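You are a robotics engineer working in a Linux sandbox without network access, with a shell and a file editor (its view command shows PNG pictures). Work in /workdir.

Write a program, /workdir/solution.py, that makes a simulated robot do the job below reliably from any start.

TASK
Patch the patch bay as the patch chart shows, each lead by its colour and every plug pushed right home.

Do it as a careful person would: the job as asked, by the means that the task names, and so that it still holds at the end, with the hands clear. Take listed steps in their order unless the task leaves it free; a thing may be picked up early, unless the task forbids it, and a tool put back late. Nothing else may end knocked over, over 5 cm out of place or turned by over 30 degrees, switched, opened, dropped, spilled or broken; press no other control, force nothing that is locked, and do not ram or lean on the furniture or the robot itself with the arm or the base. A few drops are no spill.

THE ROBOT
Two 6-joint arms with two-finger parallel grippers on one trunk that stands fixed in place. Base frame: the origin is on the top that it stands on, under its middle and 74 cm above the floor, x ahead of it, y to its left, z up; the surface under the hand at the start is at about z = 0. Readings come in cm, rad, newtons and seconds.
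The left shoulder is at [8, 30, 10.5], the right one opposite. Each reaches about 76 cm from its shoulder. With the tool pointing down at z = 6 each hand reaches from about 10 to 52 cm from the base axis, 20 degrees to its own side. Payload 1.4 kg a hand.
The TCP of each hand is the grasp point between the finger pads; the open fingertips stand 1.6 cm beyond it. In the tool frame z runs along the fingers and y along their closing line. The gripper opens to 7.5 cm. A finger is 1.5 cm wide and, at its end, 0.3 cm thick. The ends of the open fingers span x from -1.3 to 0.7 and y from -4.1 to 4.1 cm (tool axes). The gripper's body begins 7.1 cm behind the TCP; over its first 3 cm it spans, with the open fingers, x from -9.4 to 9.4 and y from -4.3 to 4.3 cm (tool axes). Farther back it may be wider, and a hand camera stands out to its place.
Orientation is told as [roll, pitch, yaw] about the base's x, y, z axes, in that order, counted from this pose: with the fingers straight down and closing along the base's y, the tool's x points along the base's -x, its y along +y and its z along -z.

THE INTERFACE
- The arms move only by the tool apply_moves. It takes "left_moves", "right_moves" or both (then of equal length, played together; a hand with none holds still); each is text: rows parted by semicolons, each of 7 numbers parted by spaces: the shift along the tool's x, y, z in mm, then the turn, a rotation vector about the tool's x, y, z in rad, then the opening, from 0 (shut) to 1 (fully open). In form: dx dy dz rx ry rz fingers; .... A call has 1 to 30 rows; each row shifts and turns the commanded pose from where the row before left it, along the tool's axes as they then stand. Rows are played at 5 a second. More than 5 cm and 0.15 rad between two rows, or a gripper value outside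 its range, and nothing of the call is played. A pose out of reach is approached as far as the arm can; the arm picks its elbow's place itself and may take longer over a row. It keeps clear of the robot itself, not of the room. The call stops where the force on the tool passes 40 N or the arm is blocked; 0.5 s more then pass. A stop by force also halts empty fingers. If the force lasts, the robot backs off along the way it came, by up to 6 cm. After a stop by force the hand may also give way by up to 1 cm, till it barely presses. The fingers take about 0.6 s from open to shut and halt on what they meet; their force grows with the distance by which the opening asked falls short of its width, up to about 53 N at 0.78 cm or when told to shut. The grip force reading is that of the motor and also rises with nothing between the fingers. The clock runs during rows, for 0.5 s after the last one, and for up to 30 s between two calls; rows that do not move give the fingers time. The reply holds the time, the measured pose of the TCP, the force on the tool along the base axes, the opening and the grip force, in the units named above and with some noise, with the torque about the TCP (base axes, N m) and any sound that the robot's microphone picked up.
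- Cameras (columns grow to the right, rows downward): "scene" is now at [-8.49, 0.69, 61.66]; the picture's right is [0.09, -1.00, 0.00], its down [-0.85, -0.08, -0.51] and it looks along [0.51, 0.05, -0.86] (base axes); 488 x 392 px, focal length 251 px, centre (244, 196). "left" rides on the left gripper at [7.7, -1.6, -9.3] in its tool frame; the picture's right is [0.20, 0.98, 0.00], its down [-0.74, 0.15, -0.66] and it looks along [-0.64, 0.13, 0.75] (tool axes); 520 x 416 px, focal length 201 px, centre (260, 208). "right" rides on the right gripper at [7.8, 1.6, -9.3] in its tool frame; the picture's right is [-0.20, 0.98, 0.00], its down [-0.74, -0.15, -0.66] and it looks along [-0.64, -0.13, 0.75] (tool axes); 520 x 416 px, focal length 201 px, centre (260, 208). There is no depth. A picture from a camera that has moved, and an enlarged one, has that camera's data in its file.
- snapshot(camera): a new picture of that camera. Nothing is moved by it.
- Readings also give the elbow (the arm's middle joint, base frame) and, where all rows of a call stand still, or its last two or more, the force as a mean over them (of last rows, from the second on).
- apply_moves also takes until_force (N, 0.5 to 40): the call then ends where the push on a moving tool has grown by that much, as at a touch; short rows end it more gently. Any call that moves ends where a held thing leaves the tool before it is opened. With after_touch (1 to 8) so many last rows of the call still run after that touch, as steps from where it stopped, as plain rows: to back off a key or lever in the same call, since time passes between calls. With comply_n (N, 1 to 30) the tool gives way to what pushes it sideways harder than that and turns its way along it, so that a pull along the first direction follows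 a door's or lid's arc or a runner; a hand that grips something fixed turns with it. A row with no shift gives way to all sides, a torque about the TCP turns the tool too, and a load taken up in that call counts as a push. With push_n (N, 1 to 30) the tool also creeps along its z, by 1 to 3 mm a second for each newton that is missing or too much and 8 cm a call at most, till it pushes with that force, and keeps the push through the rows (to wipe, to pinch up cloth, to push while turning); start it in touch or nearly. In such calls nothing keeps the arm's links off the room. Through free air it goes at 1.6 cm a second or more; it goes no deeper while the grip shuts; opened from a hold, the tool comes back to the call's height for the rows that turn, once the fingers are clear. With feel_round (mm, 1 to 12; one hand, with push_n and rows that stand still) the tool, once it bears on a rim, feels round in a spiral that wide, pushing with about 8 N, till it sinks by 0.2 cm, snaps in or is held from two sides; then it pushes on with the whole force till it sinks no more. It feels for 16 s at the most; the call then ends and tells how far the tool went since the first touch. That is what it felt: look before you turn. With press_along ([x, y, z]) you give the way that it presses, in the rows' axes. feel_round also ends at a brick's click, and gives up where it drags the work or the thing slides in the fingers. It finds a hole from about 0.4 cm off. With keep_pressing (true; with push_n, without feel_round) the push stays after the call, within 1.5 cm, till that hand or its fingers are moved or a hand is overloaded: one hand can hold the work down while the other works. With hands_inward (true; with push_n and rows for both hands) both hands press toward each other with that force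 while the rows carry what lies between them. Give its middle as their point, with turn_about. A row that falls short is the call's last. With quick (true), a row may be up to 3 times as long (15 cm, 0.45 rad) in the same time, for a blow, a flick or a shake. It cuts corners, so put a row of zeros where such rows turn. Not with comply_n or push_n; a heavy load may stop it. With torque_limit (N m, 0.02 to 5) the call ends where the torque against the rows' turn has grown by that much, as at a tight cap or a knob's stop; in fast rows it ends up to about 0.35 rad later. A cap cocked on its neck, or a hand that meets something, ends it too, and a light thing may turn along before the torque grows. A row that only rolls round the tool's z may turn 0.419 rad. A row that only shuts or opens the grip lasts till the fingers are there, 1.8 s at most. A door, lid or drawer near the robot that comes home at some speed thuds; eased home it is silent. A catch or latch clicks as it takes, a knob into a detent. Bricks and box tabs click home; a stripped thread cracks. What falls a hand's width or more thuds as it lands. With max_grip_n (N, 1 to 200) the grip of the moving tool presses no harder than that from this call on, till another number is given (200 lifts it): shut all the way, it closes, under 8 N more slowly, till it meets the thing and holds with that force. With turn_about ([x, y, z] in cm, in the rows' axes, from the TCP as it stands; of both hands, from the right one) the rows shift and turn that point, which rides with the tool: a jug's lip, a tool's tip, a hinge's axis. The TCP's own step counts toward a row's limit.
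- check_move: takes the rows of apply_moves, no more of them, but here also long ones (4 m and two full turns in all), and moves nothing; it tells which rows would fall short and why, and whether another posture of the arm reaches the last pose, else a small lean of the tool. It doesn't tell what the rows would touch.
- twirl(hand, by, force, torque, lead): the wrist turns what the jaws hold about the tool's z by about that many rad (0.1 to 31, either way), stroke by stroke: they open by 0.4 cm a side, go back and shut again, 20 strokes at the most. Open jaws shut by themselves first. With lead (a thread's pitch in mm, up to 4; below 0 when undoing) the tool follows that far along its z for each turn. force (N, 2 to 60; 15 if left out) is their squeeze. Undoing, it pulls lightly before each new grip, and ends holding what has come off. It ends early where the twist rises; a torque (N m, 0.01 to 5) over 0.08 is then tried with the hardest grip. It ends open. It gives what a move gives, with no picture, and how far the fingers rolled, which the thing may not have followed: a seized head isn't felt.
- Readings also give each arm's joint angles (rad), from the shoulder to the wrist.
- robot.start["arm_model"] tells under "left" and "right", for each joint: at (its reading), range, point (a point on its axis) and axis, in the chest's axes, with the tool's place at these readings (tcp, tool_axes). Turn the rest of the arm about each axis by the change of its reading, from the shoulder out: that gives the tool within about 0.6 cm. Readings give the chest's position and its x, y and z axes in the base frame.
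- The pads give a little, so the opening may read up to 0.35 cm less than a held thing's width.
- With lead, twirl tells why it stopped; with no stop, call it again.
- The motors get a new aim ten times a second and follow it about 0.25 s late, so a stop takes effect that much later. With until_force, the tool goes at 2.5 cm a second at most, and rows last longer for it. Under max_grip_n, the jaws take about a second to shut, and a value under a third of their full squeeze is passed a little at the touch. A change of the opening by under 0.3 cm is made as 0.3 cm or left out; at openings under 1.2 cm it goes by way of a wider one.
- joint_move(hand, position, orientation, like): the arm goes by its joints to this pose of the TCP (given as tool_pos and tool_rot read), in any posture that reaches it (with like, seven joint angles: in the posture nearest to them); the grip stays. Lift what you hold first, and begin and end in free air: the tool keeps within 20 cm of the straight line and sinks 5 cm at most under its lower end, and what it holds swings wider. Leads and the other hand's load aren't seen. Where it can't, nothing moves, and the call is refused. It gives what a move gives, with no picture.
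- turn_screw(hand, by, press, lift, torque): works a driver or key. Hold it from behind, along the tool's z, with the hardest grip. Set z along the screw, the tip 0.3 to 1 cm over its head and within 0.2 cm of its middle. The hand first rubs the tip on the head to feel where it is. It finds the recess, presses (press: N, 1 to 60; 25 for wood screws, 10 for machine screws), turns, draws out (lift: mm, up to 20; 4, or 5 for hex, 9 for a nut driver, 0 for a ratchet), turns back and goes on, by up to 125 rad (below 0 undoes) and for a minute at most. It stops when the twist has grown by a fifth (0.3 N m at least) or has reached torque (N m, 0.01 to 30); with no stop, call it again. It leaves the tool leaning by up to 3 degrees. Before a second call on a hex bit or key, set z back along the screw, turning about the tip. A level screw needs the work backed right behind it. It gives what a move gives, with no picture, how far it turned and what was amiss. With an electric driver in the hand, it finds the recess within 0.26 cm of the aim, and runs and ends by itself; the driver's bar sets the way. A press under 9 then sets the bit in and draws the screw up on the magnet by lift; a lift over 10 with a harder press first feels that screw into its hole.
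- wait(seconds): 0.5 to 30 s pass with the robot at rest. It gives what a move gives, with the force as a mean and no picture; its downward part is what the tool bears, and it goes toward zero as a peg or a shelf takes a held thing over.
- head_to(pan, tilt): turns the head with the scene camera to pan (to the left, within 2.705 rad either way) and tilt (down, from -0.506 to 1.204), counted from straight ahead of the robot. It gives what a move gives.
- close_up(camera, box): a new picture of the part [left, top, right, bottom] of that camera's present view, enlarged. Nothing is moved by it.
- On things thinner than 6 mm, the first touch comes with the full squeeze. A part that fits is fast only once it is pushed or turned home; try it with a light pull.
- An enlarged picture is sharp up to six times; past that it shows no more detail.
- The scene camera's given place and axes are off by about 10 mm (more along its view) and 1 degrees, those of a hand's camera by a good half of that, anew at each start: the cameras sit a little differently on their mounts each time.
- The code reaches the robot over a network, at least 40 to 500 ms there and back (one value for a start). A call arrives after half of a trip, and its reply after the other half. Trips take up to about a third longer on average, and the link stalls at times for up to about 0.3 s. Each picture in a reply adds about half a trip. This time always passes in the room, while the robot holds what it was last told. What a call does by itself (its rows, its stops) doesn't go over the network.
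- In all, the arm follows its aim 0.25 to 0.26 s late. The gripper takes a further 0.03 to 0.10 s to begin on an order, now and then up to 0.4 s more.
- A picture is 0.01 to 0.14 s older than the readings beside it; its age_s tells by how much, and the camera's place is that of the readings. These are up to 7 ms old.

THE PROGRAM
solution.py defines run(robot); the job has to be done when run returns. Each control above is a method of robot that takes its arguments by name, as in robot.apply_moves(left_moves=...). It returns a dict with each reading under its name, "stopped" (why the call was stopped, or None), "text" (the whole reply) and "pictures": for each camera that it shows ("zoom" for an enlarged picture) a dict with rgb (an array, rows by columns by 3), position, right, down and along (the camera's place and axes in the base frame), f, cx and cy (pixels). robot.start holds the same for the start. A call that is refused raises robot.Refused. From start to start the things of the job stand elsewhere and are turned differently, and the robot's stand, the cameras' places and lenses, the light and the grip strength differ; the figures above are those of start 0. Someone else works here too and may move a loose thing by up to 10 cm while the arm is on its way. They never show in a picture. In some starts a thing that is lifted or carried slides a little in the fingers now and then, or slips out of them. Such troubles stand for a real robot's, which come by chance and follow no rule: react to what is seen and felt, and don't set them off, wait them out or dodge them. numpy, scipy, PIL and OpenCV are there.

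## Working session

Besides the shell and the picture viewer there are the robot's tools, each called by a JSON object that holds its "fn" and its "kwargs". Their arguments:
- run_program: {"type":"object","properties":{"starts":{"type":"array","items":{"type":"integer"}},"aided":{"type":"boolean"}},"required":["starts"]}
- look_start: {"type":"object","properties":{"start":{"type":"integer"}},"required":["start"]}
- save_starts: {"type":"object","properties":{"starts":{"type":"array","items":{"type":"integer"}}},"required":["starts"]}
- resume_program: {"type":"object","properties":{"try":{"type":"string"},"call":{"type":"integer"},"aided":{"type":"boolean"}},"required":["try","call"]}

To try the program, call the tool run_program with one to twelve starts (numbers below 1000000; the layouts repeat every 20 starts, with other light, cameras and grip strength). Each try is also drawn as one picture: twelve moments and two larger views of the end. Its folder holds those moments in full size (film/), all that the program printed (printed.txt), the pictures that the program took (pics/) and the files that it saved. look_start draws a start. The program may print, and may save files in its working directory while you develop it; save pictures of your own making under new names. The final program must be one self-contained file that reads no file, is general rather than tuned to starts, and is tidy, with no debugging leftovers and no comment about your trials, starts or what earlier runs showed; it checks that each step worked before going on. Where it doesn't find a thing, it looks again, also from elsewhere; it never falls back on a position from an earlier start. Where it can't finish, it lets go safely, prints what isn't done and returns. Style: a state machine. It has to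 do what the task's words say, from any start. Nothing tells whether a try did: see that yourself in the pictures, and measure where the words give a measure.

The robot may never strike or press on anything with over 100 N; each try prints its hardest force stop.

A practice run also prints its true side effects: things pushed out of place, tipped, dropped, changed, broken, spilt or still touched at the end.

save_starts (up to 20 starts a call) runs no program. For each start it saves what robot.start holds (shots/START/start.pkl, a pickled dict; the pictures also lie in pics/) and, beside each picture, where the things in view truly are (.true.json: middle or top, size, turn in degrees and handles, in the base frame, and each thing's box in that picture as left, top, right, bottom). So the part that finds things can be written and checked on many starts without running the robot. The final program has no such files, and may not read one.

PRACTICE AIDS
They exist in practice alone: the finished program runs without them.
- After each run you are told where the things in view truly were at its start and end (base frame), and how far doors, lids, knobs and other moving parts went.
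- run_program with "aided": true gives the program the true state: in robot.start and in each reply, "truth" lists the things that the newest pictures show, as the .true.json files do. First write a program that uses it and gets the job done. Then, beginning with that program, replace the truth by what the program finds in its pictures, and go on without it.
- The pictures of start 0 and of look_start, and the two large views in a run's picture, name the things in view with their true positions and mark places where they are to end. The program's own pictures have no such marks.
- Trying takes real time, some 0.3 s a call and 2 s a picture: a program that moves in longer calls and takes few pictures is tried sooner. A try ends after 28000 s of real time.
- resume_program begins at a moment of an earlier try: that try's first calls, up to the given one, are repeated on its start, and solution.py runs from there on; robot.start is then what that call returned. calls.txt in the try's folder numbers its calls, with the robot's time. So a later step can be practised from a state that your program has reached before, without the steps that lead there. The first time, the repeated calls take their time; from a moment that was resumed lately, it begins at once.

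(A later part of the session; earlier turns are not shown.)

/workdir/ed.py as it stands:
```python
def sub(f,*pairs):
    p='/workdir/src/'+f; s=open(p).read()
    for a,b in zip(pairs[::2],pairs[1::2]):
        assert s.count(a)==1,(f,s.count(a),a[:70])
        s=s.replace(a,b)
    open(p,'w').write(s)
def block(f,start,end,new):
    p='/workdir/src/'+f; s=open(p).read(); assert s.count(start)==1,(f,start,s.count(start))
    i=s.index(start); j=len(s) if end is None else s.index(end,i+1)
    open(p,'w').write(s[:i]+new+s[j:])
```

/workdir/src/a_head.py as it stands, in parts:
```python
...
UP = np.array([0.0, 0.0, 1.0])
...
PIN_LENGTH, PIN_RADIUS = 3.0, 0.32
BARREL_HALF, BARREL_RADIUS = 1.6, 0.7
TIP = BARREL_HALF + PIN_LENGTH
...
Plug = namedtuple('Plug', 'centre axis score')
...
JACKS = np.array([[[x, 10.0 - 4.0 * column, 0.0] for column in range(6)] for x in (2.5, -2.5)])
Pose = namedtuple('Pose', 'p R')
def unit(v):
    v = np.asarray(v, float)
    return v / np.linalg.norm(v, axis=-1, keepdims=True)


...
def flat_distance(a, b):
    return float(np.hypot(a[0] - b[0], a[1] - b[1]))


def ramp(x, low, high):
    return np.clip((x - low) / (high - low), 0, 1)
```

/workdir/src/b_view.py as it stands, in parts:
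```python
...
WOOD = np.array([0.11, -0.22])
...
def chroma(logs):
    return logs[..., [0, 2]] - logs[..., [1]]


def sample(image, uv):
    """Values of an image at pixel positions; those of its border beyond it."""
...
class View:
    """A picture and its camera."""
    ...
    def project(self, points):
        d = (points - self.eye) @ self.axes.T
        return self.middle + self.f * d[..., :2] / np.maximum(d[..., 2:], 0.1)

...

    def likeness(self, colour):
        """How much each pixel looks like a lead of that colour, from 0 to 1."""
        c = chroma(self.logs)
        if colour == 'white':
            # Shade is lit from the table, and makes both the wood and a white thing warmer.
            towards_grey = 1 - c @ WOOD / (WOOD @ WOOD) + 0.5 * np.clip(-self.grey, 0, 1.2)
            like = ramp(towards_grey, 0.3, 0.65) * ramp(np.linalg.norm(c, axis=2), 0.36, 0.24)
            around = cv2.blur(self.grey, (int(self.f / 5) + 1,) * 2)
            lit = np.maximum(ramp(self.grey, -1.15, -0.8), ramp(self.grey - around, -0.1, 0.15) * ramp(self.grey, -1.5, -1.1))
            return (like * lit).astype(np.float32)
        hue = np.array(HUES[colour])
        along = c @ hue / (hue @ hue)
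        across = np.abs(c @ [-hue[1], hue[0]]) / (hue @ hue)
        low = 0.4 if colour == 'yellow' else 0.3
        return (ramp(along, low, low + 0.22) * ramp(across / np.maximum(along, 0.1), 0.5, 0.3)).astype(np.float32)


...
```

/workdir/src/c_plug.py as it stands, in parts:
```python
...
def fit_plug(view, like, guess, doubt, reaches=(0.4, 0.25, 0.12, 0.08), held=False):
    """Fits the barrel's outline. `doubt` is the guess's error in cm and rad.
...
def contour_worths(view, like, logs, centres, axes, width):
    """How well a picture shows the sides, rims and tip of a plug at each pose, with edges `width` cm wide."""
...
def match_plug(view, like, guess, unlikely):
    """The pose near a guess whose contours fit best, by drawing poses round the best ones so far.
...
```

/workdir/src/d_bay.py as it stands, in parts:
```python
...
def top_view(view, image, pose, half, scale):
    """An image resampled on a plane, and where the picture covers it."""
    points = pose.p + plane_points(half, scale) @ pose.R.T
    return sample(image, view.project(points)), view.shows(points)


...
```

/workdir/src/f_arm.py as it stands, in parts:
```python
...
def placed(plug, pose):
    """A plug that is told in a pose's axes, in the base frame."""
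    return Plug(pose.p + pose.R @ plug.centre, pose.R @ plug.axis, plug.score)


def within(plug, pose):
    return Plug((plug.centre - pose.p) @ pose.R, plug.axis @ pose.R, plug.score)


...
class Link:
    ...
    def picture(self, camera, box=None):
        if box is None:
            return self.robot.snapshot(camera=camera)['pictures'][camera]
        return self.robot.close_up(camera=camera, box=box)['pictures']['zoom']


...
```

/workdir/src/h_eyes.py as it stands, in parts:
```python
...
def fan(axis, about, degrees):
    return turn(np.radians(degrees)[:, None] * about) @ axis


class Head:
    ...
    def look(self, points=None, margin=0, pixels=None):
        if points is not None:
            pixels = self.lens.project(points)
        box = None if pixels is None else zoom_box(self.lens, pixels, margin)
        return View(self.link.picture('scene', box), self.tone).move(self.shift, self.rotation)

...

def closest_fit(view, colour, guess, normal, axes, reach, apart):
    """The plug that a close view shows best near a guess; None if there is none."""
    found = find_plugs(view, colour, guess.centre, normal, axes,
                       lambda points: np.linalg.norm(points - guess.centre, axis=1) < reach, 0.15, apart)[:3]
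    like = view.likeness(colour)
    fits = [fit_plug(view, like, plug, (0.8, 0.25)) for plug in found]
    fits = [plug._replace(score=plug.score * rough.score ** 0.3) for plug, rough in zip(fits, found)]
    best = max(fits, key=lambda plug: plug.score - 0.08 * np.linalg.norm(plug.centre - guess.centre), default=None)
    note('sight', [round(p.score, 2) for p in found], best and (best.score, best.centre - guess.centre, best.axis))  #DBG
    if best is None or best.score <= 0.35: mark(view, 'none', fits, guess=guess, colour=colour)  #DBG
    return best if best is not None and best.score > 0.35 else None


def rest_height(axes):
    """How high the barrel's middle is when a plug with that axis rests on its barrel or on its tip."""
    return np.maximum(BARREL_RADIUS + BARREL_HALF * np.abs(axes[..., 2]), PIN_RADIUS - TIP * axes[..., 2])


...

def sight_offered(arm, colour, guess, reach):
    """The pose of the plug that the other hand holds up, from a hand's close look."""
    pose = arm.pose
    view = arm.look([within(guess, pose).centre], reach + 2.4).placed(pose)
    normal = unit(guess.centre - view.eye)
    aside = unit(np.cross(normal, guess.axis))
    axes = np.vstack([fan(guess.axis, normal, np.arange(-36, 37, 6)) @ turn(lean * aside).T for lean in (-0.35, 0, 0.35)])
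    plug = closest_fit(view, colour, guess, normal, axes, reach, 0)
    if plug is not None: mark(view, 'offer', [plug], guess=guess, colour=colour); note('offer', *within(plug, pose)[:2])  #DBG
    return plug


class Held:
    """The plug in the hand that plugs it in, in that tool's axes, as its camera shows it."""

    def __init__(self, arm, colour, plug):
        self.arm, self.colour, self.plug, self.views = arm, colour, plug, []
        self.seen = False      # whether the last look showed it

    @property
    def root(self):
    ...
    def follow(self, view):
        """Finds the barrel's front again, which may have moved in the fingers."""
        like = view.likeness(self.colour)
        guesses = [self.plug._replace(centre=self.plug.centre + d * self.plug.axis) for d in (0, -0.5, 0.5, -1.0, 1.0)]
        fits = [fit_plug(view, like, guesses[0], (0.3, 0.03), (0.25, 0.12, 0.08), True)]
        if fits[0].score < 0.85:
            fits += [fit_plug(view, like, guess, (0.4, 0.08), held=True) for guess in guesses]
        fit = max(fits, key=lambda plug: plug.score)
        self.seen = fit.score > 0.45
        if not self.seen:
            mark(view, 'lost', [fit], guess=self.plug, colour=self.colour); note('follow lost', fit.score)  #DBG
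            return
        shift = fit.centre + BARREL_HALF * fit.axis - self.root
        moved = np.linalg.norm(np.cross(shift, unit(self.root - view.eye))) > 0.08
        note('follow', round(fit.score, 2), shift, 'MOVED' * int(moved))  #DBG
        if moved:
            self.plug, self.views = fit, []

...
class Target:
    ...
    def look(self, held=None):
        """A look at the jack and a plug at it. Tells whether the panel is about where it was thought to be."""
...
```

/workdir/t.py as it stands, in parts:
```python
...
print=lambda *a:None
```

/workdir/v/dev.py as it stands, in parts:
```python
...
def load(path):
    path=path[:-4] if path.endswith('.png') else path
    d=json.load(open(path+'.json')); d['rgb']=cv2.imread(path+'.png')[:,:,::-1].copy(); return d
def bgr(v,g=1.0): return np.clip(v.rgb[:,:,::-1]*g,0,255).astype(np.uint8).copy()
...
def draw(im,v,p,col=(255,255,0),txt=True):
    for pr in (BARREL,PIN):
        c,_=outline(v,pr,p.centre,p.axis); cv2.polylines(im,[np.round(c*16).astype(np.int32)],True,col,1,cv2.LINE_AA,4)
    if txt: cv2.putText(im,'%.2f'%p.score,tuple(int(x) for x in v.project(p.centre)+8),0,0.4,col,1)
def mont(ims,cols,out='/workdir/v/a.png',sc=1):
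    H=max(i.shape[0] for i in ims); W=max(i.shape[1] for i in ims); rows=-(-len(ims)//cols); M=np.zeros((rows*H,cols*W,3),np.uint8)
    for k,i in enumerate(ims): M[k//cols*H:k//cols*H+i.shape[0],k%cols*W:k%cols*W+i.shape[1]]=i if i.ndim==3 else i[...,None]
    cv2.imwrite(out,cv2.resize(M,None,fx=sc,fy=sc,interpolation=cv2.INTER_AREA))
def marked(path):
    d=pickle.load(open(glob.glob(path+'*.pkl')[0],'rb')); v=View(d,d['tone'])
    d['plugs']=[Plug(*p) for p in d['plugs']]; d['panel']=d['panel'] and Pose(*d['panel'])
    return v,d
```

```bash
cd /workdir; rm -f v/a.png; python3 - <<'E'
exec(open('/workdir/v/dev.py').read())
ims=[]
for p in ['031_start10/m033','031_start10/m034','031_start10/m035','031_start10/m037','031_start10/m012','031_start10/m015','031_start1/m075','031_start1/m078']:
    v,d=marked('runs/'+p); im=bgr(v,1.6); 
    ims.append(im)
mont(ims,4,sc=0.9)
E
```

```text
(no output)
```

View /workdir/v/a.png

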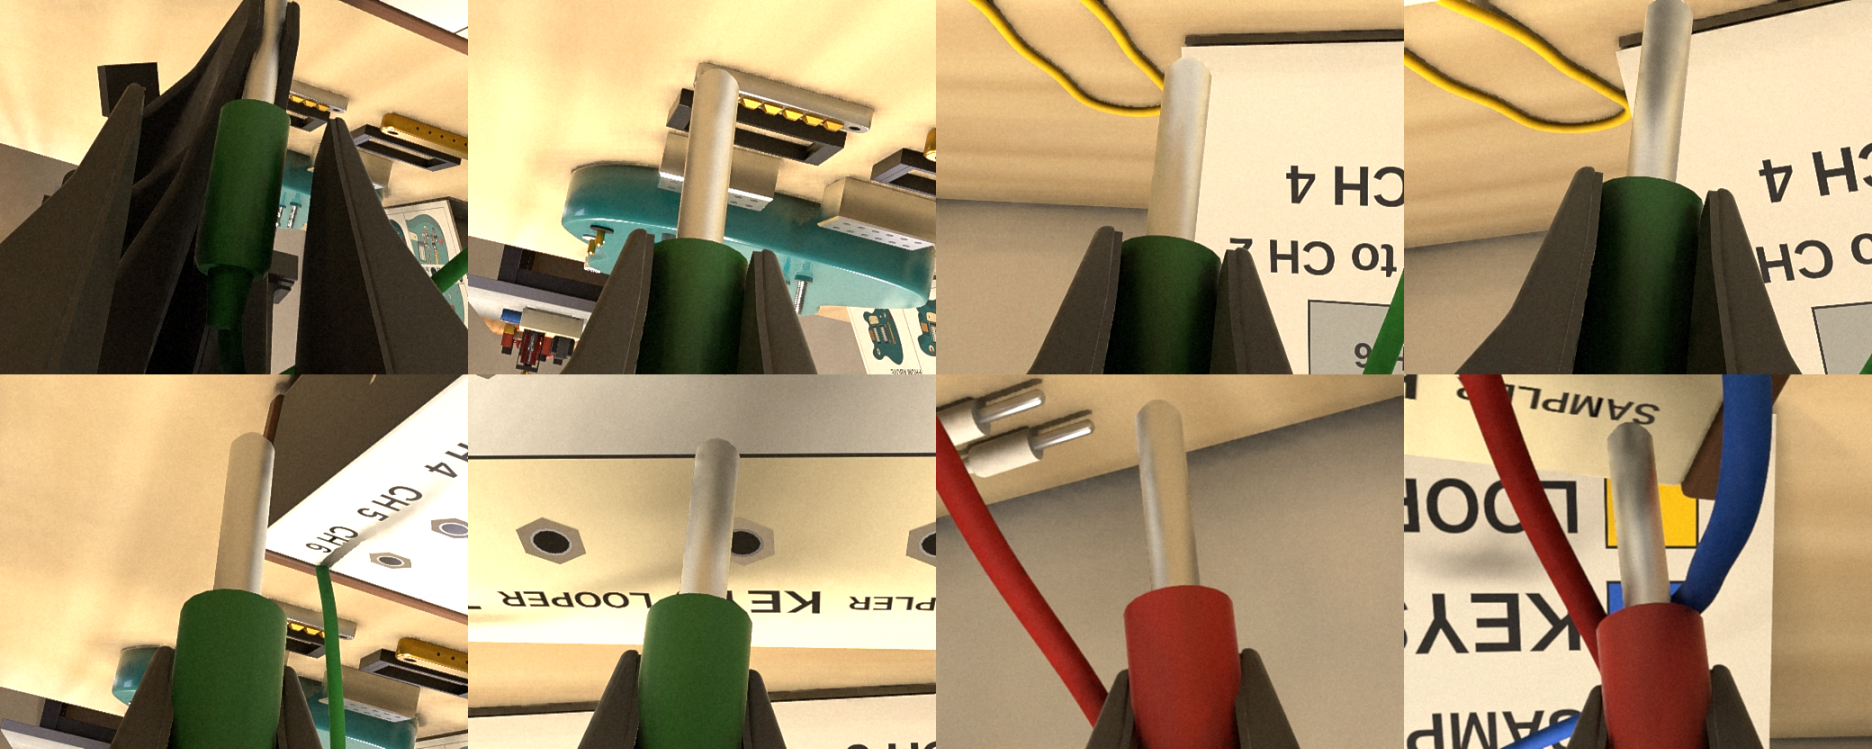

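```bash
cd /workdir; rm -f v/a.png; cat > v/t15.py <<'E'
exec(open('/workdir/v/dev.py').read())
ims=[]
for s in range(20):
    st=pickle.load(open('shots/%d/start.pkl'%s,'rb')); v=View(st['pictures']['scene'])
    top,_=top_view(v,v.rgb,Pose(np.array([45.,0,0]),np.eye(3)),np.array([35.,45.]),4)
    im=np.clip(top[:,:,::-1]*1.2,0,255).astype(np.uint8).copy()
    for x in (40,50,60,70): cv2.line(im,(0,(80-x)*4),(12,(80-x)*4),(0,0,255),1); cv2.putText(im,str(x),(14,(80-x)*4+4),0,0.35,(0,0,255)); cv2.line(im,(170,(80-x)*4),(190,(80-x)*4),(0,0,255),1)
    cv2.putText(im,str(s),(330,15),0,0.5,(0,255,255)); ims.append(im)
mont(ims,5,sc=1)
E
python3 v/t15.py
```

```text
(no output)
```

View /workdir/v/a.png

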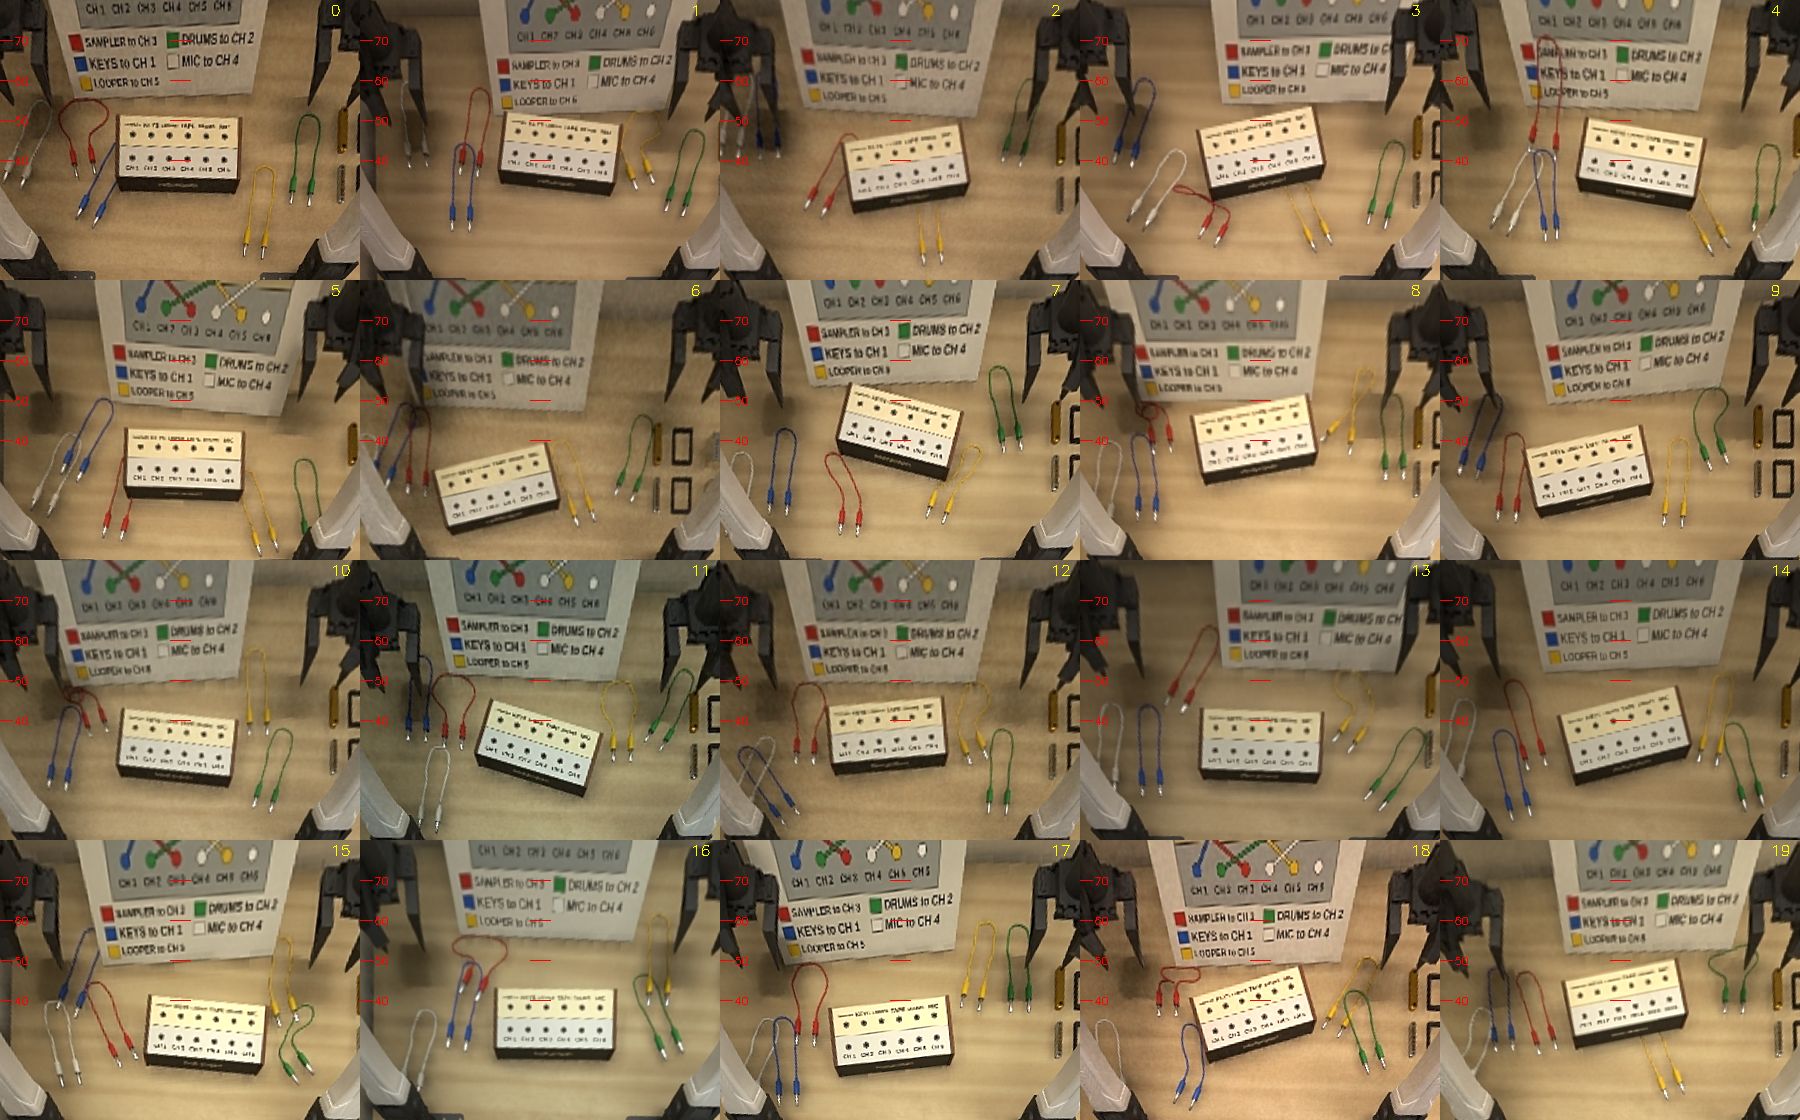

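```bash
cd /workdir; cat > v/t16.py <<'E'
exec(open('/workdir/v/dev.py').read())
import re
for d in sorted(glob.glob('runs/%s_start*'%sys.argv[1])):
    pic=None; out=''
    for l in open(d+'/log.txt'):
        w=l.split()
        if l.startswith('  pic') and w[2]=='jack': pic=int(w[1])
        if l.startswith('===== PRESS') or l.startswith('press') or l.startswith('released'):
            v,k=marked(d+'/m%03d'%pic)
            if not k['plugs']: continue
            p=k['plugs'][0]; P=k['panel']; root=p.centre+BARREL_HALF*p.axis
            m=min((P.p+P.R@j for j in JACKS.reshape(-1,3)),key=lambda m:np.linalg.norm(m-root))
            near=root+BARREL_RADIUS*unit((v.eye-root)*[1,1,0]); mm=m+BARREL_RADIUS*unit((v.eye-m)*[1,1,0])
            z=v.eye[2]+(near[2]-v.eye[2])*flat_distance(mm,v.eye)/flat_distance(near,v.eye)-m[2]
            out+=('\n%s %s '%(d[-3:],w[2][0]) if w[0]=='=====' else '')+' %s%s %.2f>%.2f'%(w[0][:1],'S'*('snap' in l),3-(root-m)[2],3-z)
    print(out)
E
python3 v/t16.py 031
```

```text
rt0 y  = 1.06>0.96 p 2.12>2.10 pS 3.28>3.03 r 3.27>3.03
rt0 y  = 0.79>0.74 p 2.07>2.06 pS 3.28>3.03 r 3.28>3.02
rt0 r  = 1.03>0.98 p 1.92>1.97 p 2.67>2.71 p 2.74>2.78 p 2.77>2.80 p 2.79>2.81 p 3.02>2.99 r 1.81>1.57
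rt0 g  = 0.97>0.90 p 2.18>2.08 pS 3.17>2.99 r 3.29>3.00
rt0 b  = 0.86>0.80 p 2.31>2.39 pS 3.16>3.06 r 2.83>2.59
rt0 b  = 0.91>0.93 p 2.09>2.12 pS 3.18>3.03 r 3.35>3.03

rt1 b  = 1.02>0.94 p 2.06>1.98 pS 3.09>3.03 r 3.08>3.06
rt1 b  = 0.91>0.90 p 1.91>1.93 pS 3.03>3.05 r 3.06>3.05
rt1 r  = 0.91>0.88 p 1.95>1.96 pS 3.01>3.02 r 3.02>3.06
rt1 r  = 0.98>0.93 p 2.01>1.99 p 2.72>2.71 pS 3.14>3.09 r 3.15>2.98
rt1 g  = 0.93>0.92 p 2.00>2.06 pS 3.08>2.93 r 3.33>2.99

t10 g  = 1.04>0.96 p 2.09>2.06 pS 3.12>3.03 r 3.12>3.03
t10 g  = 0.85>0.80 p 0.84>0.79 p 0.85>0.76 p 0.84>0.73 p 0.83>0.70 p 0.84>0.67 p 0.84>0.64
t10 g  = 1.79>2.11 p 1.86>2.14 p 3.84>2.75 p 4.03>2.98 p 4.03>2.99 p 4.03>3.01 p 4.03>3.01

t13 r  = 0.96>0.94 p 1.99>1.99 pS 3.06>3.07 r 3.06>3.07
t13 b  = 1.07>0.97 p 2.54>2.43
t13 b  = 3.00>2.99 p 3.09>3.04 p 3.16>3.01 p 3.26>3.08 r 3.22>2.95
t13 b  = 0.92>0.88 p 2.05>2.00 pS 3.22>3.01 r 3.21>2.99
t13 y  = 0.94>0.89 p 2.08>2.10 pS 3.17>3.03 r 3.14>3.02
t13 y  = 0.95>0.92 p 1.98>2.01 pS 3.07>3.08 r 3.07>3.10
t13 g  = 0.87>0.88 p 1.99>2.06 pS 3.16>3.03 r 3.14>2.99
```

```bash
cd /workdir; python3 - <<'E'
from ed import *
sub('b_view.py','''    def likeness(self, colour):
        """How much each pixel looks like a lead of that colour, from 0 to 1."""
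        c = chroma(self.logs)
        if colour == 'white':
''','''    def likeness(self, colour, upright=False):
        """How much each pixel looks like a lead of that colour, from 0 to 1."""
        c = chroma(self.logs)
        if colour == 'white' and upright:
            # The side of an upright plug is lit from the table and takes on its hue.
            return (ramp(np.linalg.norm(c - 0.7 * WOOD, axis=2), 0.3, 0.2) * ramp(self.grey, -1.25, -0.8)).astype(np.float32)
        if colour == 'white':
''')
E
cat > v/t17.py <<'E'
exec(open('/workdir/v/dev.py').read())
mark=note=lambda *a,**k:None
CH={'red':(0,2),'blue':(1,0),'yellow':(2,4),'green':(4,1),'white':(5,3)}
def standing(view,mouth,colour):
    like=view.likeness(colour,True)
    scale=view.f/np.linalg.norm(mouth-view.eye)
    logs=cv2.GaussianBlur(view.logs,(0,0),0.04*scale)
    depths=np.arange(0.6,3.31,0.04)
    back=unit((view.eye-mouth)*[1,1,0]); aside=np.cross(UP,back)
    def px(h,r,deg):
        h,a=(x.ravel() for x in np.meshgrid(h,np.radians(deg)))
        return view.project(mouth+(PIN_LENGTH-depths[:,None,None]+h[:,None])*UP+r*(np.cos(a)[:,None]*back+np.sin(a)[:,None]*aside))
    def edge(a,b): return np.tanh(np.linalg.norm(sample(logs,a)-sample(logs,b),axis=-1)/0.25).mean(axis=1)
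    arc=np.arange(-60,61,15); body=np.linspace(0.3,2.9,8)
    foot=(sample(like,px([0.15],0.7,arc))*np.tanh(np.linalg.norm(sample(view.logs,px([0.11],0.7,arc))-sample(view.logs,px([-0.11],0.7,arc)),axis=-1)/0.8)).mean(axis=1)
    sides=edge(px(body,0.58,[-90,90]),px(body,0.82,[-90,90]))
    fill=sample(like,px(body,0.7,[-40,0,40])).mean(axis=1)
    w=fill*(0.5*foot+0.5*sides)
    k=w.argmax(); return depths[k],w[k],foot[k],sides[k],fill[k]
ims=[]
for d in sorted(glob.glob('runs/%s_start*'%sys.argv[1])):
    for f in sorted(glob.glob(d+'/m*_bay.pkl'))[2:]:
        v,k=marked(f[:-4]); P=k['panel']; out=f[9:-8]; im=bgr(v,1.2)
        for c,(b,fr) in CH.items():
            for j in ((1,fr),(0,b)):
                m=P.p+P.R@JACKS[j]; r=standing(v,m,c)
                out+=' | %s %.2f %.2f'%(c[0],r[0],r[1]) if r[1]>0.25 else ' |'+' '*12
                if r[1]>0.25: draw(im,v,Plug(m+(TIP-r[0])*UP,-UP,r[1]))
        print(out)
    ims.append(im)
mont(ims,2,sc=1.6)
E
rm -f v/a.png; python3 v/t17.py 031
```

```text
start0/m013 |             |             |             |             |             |             |             |             | w 3.04 0.51 | w 3.04 0.57
start0/m032 |             |             |             |             | y 2.88 0.53 |             |             |             | w 3.04 0.50 | w 3.04 0.59
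start0/m052 |             |             |             |             | y 2.88 0.57 | y 2.92 0.81 |             |             | w 3.04 0.51 | w 3.00 0.59
start0/m074 | r 2.64 0.66 |             |             |             | y 2.88 0.63 | y 2.92 0.34 |             |             | w 3.04 0.52 | w 3.04 0.58
start0/m080 | r 2.64 0.74 |             |             |             | y 2.84 0.59 | y 2.96 0.33 |             |             | w 3.04 0.51 | w 3.04 0.59
start0/m099 | r 2.64 0.70 |             |             |             | y 2.88 0.61 | y 2.92 0.38 | g 2.88 0.83 |             | w 3.04 0.51 | w 3.04 0.59
start0/m105 | r 2.64 0.65 |             |             |             | y 2.88 0.54 | y 2.92 0.38 | g 2.96 0.42 |             | w 2.96 0.53 | w 3.04 0.58
start0/m114 | r 2.68 0.45 |             |             |             | y 2.84 0.51 | y 2.92 0.39 | g 2.32 0.75 |             | w 3.00 0.47 | w 3.04 0.58
start0/m123 | r 2.64 0.71 |             |             |             | y 2.84 0.56 | y 2.96 0.39 | g 2.88 0.80 |             | w 3.04 0.52 | w 3.04 0.57
start0/m147 | r 2.64 0.70 |             | b 2.92 0.72 |             | y 2.88 0.56 | y 2.92 0.41 | g 2.88 0.75 |             | w 3.04 0.50 | w 3.04 0.59
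start0/m166 | r 2.64 0.72 |             | b 2.92 0.82 | b 2.84 0.54 | y 2.88 0.63 | y 2.96 0.34 | g 2.92 0.82 |             | w 3.04 0.50 | w 3.04 0.58
start1/m027 |             |             | b 2.88 0.81 |             |             |             |             |             | w 3.04 0.48 | w 3.00 0.55
start1/m047 |             |             | b 2.88 0.82 | b 2.84 0.76 |             |             |             |             | w 3.04 0.48 | w 2.92 0.55
start1/m065 | r 2.88 0.76 |             | b 2.88 0.71 | b 2.84 0.75 |             |             |             |             | w 3.04 0.49 | w 3.04 0.56
start1/m090 | r 2.96 0.74 | r 2.88 0.85 | b 2.88 0.81 | b 2.84 0.71 |             |             |             |             | w 3.04 0.49 | w 3.00 0.55
start1/m095 | r 2.00 0.65 | r 2.84 0.86 | b 2.88 0.81 | b 2.84 0.74 |             |             |             |             | w 3.00 0.44 | w 2.96 0.57
start1/m119 | r 2.00 0.65 | r 2.84 0.85 | b 2.88 0.80 | b 2.88 0.63 |             |             | g 2.84 0.74 |             | w 2.96 0.43 | w 3.00 0.57
start1/m128 | r 2.08 0.64 | r 2.88 0.85 | b 2.88 0.80 | b 2.88 0.57 |             |             | g 2.84 0.76 |             | w 3.04 0.35 | w 2.96 0.57
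start1/m133 | r 2.08 0.64 | r 2.88 0.85 | b 2.88 0.80 | b 2.88 0.65 |             |             | g 2.84 0.75 |             | w 3.04 0.37 | w 3.00 0.56
start1/m137 | r 2.08 0.64 | r 2.88 0.84 | b 2.88 0.80 | b 2.88 0.66 |             |             | g 2.84 0.75 |             | w 3.04 0.37 | w 3.00 0.56
start1/m140 | r 2.08 0.64 | r 2.88 0.84 | b 2.88 0.79 | b 2.88 0.64 |             |             | g 2.84 0.76 |             | w 3.04 0.37 | w 3.00 0.56
start10/m065 |             |             |             |             |             |             | g 2.88 0.76 |             | w 3.00 0.47 | w 3.00 0.58
start10/m070 |             |             |             |             |             |             | g 2.84 0.73 |             | w 3.00 0.47 | w 3.00 0.58
start10/m075 |             |             |             |             |             |             | g 2.84 0.73 |             | w 3.00 0.47 | w 3.00 0.59
start10/m080 |             |             |             |             |             |             | g 2.84 0.74 |             | w 3.00 0.47 | w 3.00 0.59
start10/m085 |             |             |             |             |             |             | g 2.84 0.73 |             | w 3.00 0.46 | w 2.96 0.58
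start13/m038 | r 2.84 0.73 |             | b 2.84 0.69 |             |             |             |             |             | w 3.00 0.44 | w 3.00 0.54
start13/m047 | r 2.80 0.74 |             | b 2.88 0.74 |             |             |             |             |             | w 3.00 0.44 | w 2.96 0.53
start13/m068 | r 2.84 0.73 |             | b 2.88 0.74 | b 2.80 0.64 |             |             |             |             | w 3.00 0.44 | w 3.00 0.54
start13/m087 | r 2.84 0.72 |             | b 2.84 0.74 | b 2.84 0.64 | y 1.76 0.42 |             |             |             | w 3.00 0.43 | w 2.96 0.54
start13/m093 | r 2.84 0.72 |             | b 2.84 0.76 | b 2.84 0.63 | y 2.08 0.43 |             |             |             | w 3.00 0.44 | w 2.96 0.53
start13/m098 | r 2.84 0.71 |             | b 2.84 0.76 | b 2.80 0.62 | y 1.96 0.43 |             |             |             | w 3.00 0.45 | w 2.96 0.54
start13/m117 | r 2.84 0.70 |             | b 2.88 0.76 | b 2.84 0.62 | y 1.76 0.43 | y 2.08 0.47 |             |             | w 3.00 0.46 | w 3.00 0.54
start13/m136 | r 2.84 0.70 |             | b 2.88 0.76 | b 2.80 0.61 | y 1.76 0.44 | y 2.00 0.46 | g 2.84 0.70 |             | w 3.00 0.44 | w 3.00 0.54
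start13/m141 | r 2.84 0.68 |             | b 2.84 0.75 | b 2.80 0.60 | y 2.00 0.45 | y 2.00 0.47 | g 2.84 0.70 |             | w 3.00 0.45 | w 2.96 0.54
start13/m147 | r 2.84 0.68 |             | b 2.88 0.75 | b 2.84 0.58 | y 2.00 0.45 | y 2.04 0.48 | g 2.84 0.43 |             | w 3.00 0.45 | w 2.96 0.53
start13/m154 | r 2.84 0.69 |             | b 2.88 0.74 | b 2.80 0.57 | y 1.92 0.46 | y 2.00 0.47 | g 2.84 0.71 |             | w 3.00 0.45 | w 2.96 0.54
```

View /workdir/v/a.png

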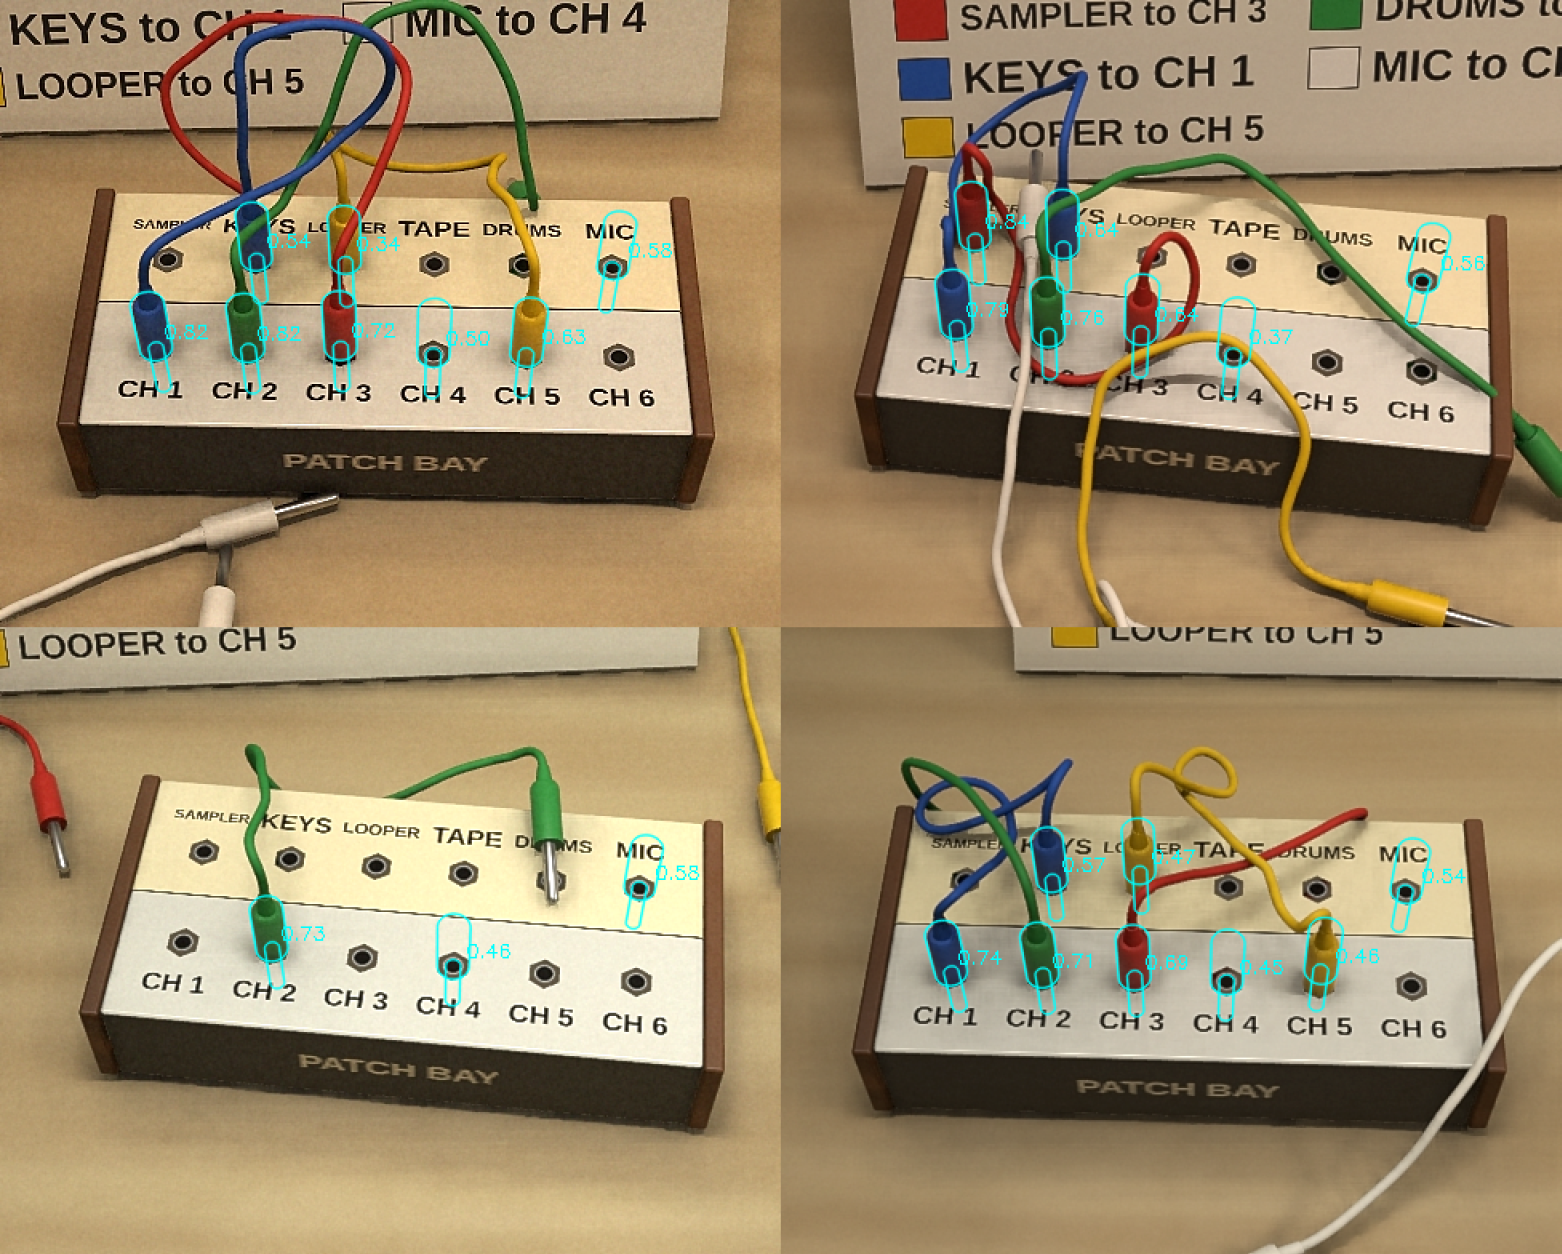

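```bash
cd /workdir; cat ed.py; python3 - <<'E'
from ed import *
# ---- offered plug
block('h_eyes.py','def closest_fit(','def rest_height(','')
block('h_eyes.py','def sight_offered(','class Held:','''def match_offered(view, colour, guess, reach):
    """The pose of an upright plug within `reach` of a guess, in a close view; None if none shows clearly."""
    def unlikely(centres, axes):
        return (0.04 * np.sum((centres - guess.centre) ** 2, axis=1) + 4 * (1 - axes @ guess.axis)) / reach ** 2

    like, sight = view.likeness(colour, upright=True), unit(guess.centre - view.eye)
    aside = unit(np.cross(sight, guess.axis))
    grid = np.mgrid[-reach:reach:0.15, -reach:reach:0.3, -12:13:6].reshape(3, -1).T
    centres, axes = guess.centre + grid[:, :2] @ [aside, np.cross(aside, sight)], fan(guess.axis, sight, grid[:, 2])
    logs = cv2.GaussianBlur(view.logs, (0, 0), 0.09 * view.f / np.linalg.norm(guess.centre - view.eye))
    worths = contour_worths(view, like, logs, centres, axes, 0.18) - unlikely(centres, axes)
    starts, fits = [], []
    for k in np.argsort(-worths):
        if len(starts) < 4 and all(np.linalg.norm(centres[k] - other.centre) > 0.7 for other in starts):
            starts.append(Plug(centres[k], axes[k], 0.0))
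    for start in starts:
        rough = match_plug(view, like, start, unlikely)
        fit = fit_plug(view, like, rough, (0.8, 0.03), (0.2, 0.12, 0.08))
        fits.append(fit._replace(score=0.7 * rough.score + 0.3 * fit.score))
    best = max(fits, key=lambda plug: plug.score)
    note('sight', [round(p.score, 2) for p in fits], best.centre - guess.centre, best.axis)  #DBG
    mark(view, 'offer', [best], guess=guess, colour=colour, reach=reach)  #DBG
    return best if best.score > 0.66 else None


def sight_offered(arm, colour, guess, reach):
    """The pose of the plug that the other hand holds up, from a hand's close look."""
    expected = within(guess, arm.pose)
    view = arm.look([expected.centre + 1.2 * expected.axis], reach + 3.0)
    return match_offered(view.placed(arm.pose), colour, guess, reach)


''')
sub('h_eyes.py','''        like = view.likeness(self.colour)
        guesses''','''        like = view.likeness(self.colour, upright=True)
        guesses''','''        like = view.likeness(self.colour)
        plug = fit''','''        like = view.likeness(self.colour, upright=True)
        plug = fit''')
E
cat > v/t13.py <<'E'
exec(open('/workdir/v/dev.py').read())
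N=[]
note=lambda *a,**k:N.append(a)
M=[]
mark=lambda v,t,p,**k:M.append(p[0])
ims=[]
for f in sorted(glob.glob('runs/%s_start*/m*_offer.pkl'%sys.argv[1])+glob.glob('runs/%s_start*/m*_none.pkl'%sys.argv[1])):
    v,d=marked(f[:-4]); g=Plug(*d['guess']); col=d['colour']
    if (col=='white')!=(sys.argv[2]=='w'): continue
    t=time.time(); r=match_offered(v,col,g,d.get('reach',2.0)); b=M[-1]
    print(f[9:-4],col,*N[-1][1:],'%.1fs'%(time.time()-t),r is not None)
    im=bgr(v,1.3); draw(im,v,g,(0,0,255),False); draw(im,v,b); cv2.putText(im,f[9:-4],(3,12),0,0.45,(0,255,255)); ims.append(im)
mont(ims[:24],6,sc=0.62)
E
python3 v/t13.py 031 w;  python3 v/t13.py 031 c | awk '{print $1,$3,$4,$5,$6,$NF}' | sort -k2 | head -8
```

```text
def sub(f,*pairs):
    p='/workdir/src/'+f; s=open(p).read()
    for a,b in zip(pairs[::2],pairs[1::2]):
        assert s.count(a)==1,(f,s.count(a),a[:70])
        s=s.replace(a,b)
    open(p,'w').write(s)
def block(f,start,end,new):
    p='/workdir/src/'+f; s=open(p).read(); assert s.count(start)==1,(f,start,s.count(start))
    i=s.index(start); j=len(s) if end is None else s.index(end,i+1)
    open(p,'w').write(s[:i]+new+s[j:])
start0/m104_none white [0.57, 0.84, 0.49, 0.48] [ 0.42 -0.2  -1.66] [ 0.01  0.38 -0.92] 0.5s True
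start0/m110_offer white [0.88, 0.51, 0.89, 0.49] [ 0.24 -0.38 -1.13] [ 0.03  0.32 -0.95] 0.5s True
start0/m111_offer white [0.51, 0.51, 0.45, 0.41] [ 0.27  1.8  -0.66] [ 0.25  0.28 -0.93] 0.6s False
start0/m112_offer white [0.48, 0.43, 0.46, 0.45] [ 2.71  1.28 -1.62] [ 0.21 -0.09 -0.97] 0.6s False
start0/m113_none white [0.53, 0.53, 0.34, 0.35] [ 2.6   0.67 -0.35] [ 0.34  0.22 -0.92] 0.6s False
start0/m119_offer white [0.84, 0.48, 0.86, 0.54] [ 0.36 -0.64 -1.14] [ 0.03  0.36 -0.93] 0.5s True
start0/m120_offer white [0.46, 0.4, 0.39, 0.47] [0.07 1.05 0.36] [ 0.26  0.47 -0.84] 0.6s False
start0/m121_offer white [0.53, 0.58, 0.4, 0.41] [0.29 1.21 0.12] [ 0.41  0.52 -0.75] 0.7s False
start0/m122_offer white [0.59, 0.57, 0.58, 0.45] [0.43 2.06 0.93] [ 0.06  0.96 -0.27] 0.5s False
start0/m171_offer white [0.89, 0.9, 0.91, 0.53] [-0.73 -0.09  0.2 ] [-0.01 -0.26 -0.96] 0.5s True
start0/m172_none white [0.54, 0.5, 0.53, 0.55] [ 0.82 -0.47  2.06] [ 0.1   0.08 -0.99] 0.5s False
start1/m124_offer white [0.84, 0.52, 0.47, 0.71] [ 0.17  0.49 -0.22] [-0.02  0.21 -0.98] 0.5s True
start1/m125_offer white [0.66, 0.68, 0.56, 0.7] [ 1.42 -0.03  0.73] [ 0.1  -0.09 -0.99] 0.5s True
start1/m126_offer white [0.78, 0.51, 0.66, 0.53] [ 0.44 -0.16 -1.83] [ 0.02  0.29 -0.96] 0.5s True
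start1/m127_offer white [0.75, 0.67, 0.47, 0.76] [ 0.01  0.47 -1.89] [ 0.03  0.31 -0.95] 0.5s True
start13/m146_none white [0.73, 0.61, 0.52, 0.48] [-0.01  0.02 -0.84] [-0.02  0.38 -0.92] 0.5s True
start13/m152_offer white [0.91, 0.52, 0.88, 0.69] [-0.02 -0.15  0.12] [-0.02  0.3  -0.95] 0.4s True
start13/m153_none white [0.56, 0.6, 0.6, 0.39] [-0.75  0.59 -0.86] [ 0.1   0.19 -0.98] 0.6s False
start0/m130_offer [0.51, 0.55, 0.46, 0.53] False
start0/m131_offer [0.8, 0.58, 0.83, 0.83] True
start10/m033_offer [0.8, 0.82, 0.54, 0.77] True
start13/m056_offer [0.83, 0.83, 0.57, 0.85] True
start1/m033_offer [0.83, 0.84, 0.84, 0.87] True
start10/m032_offer [0.84, 0.84, 0.61, 0.52] True
start1/m074_offer [0.84, 0.84, 0.89, 0.61] True
start13/m125_offer [0.84, 0.85, 0.85, 0.85] True
```

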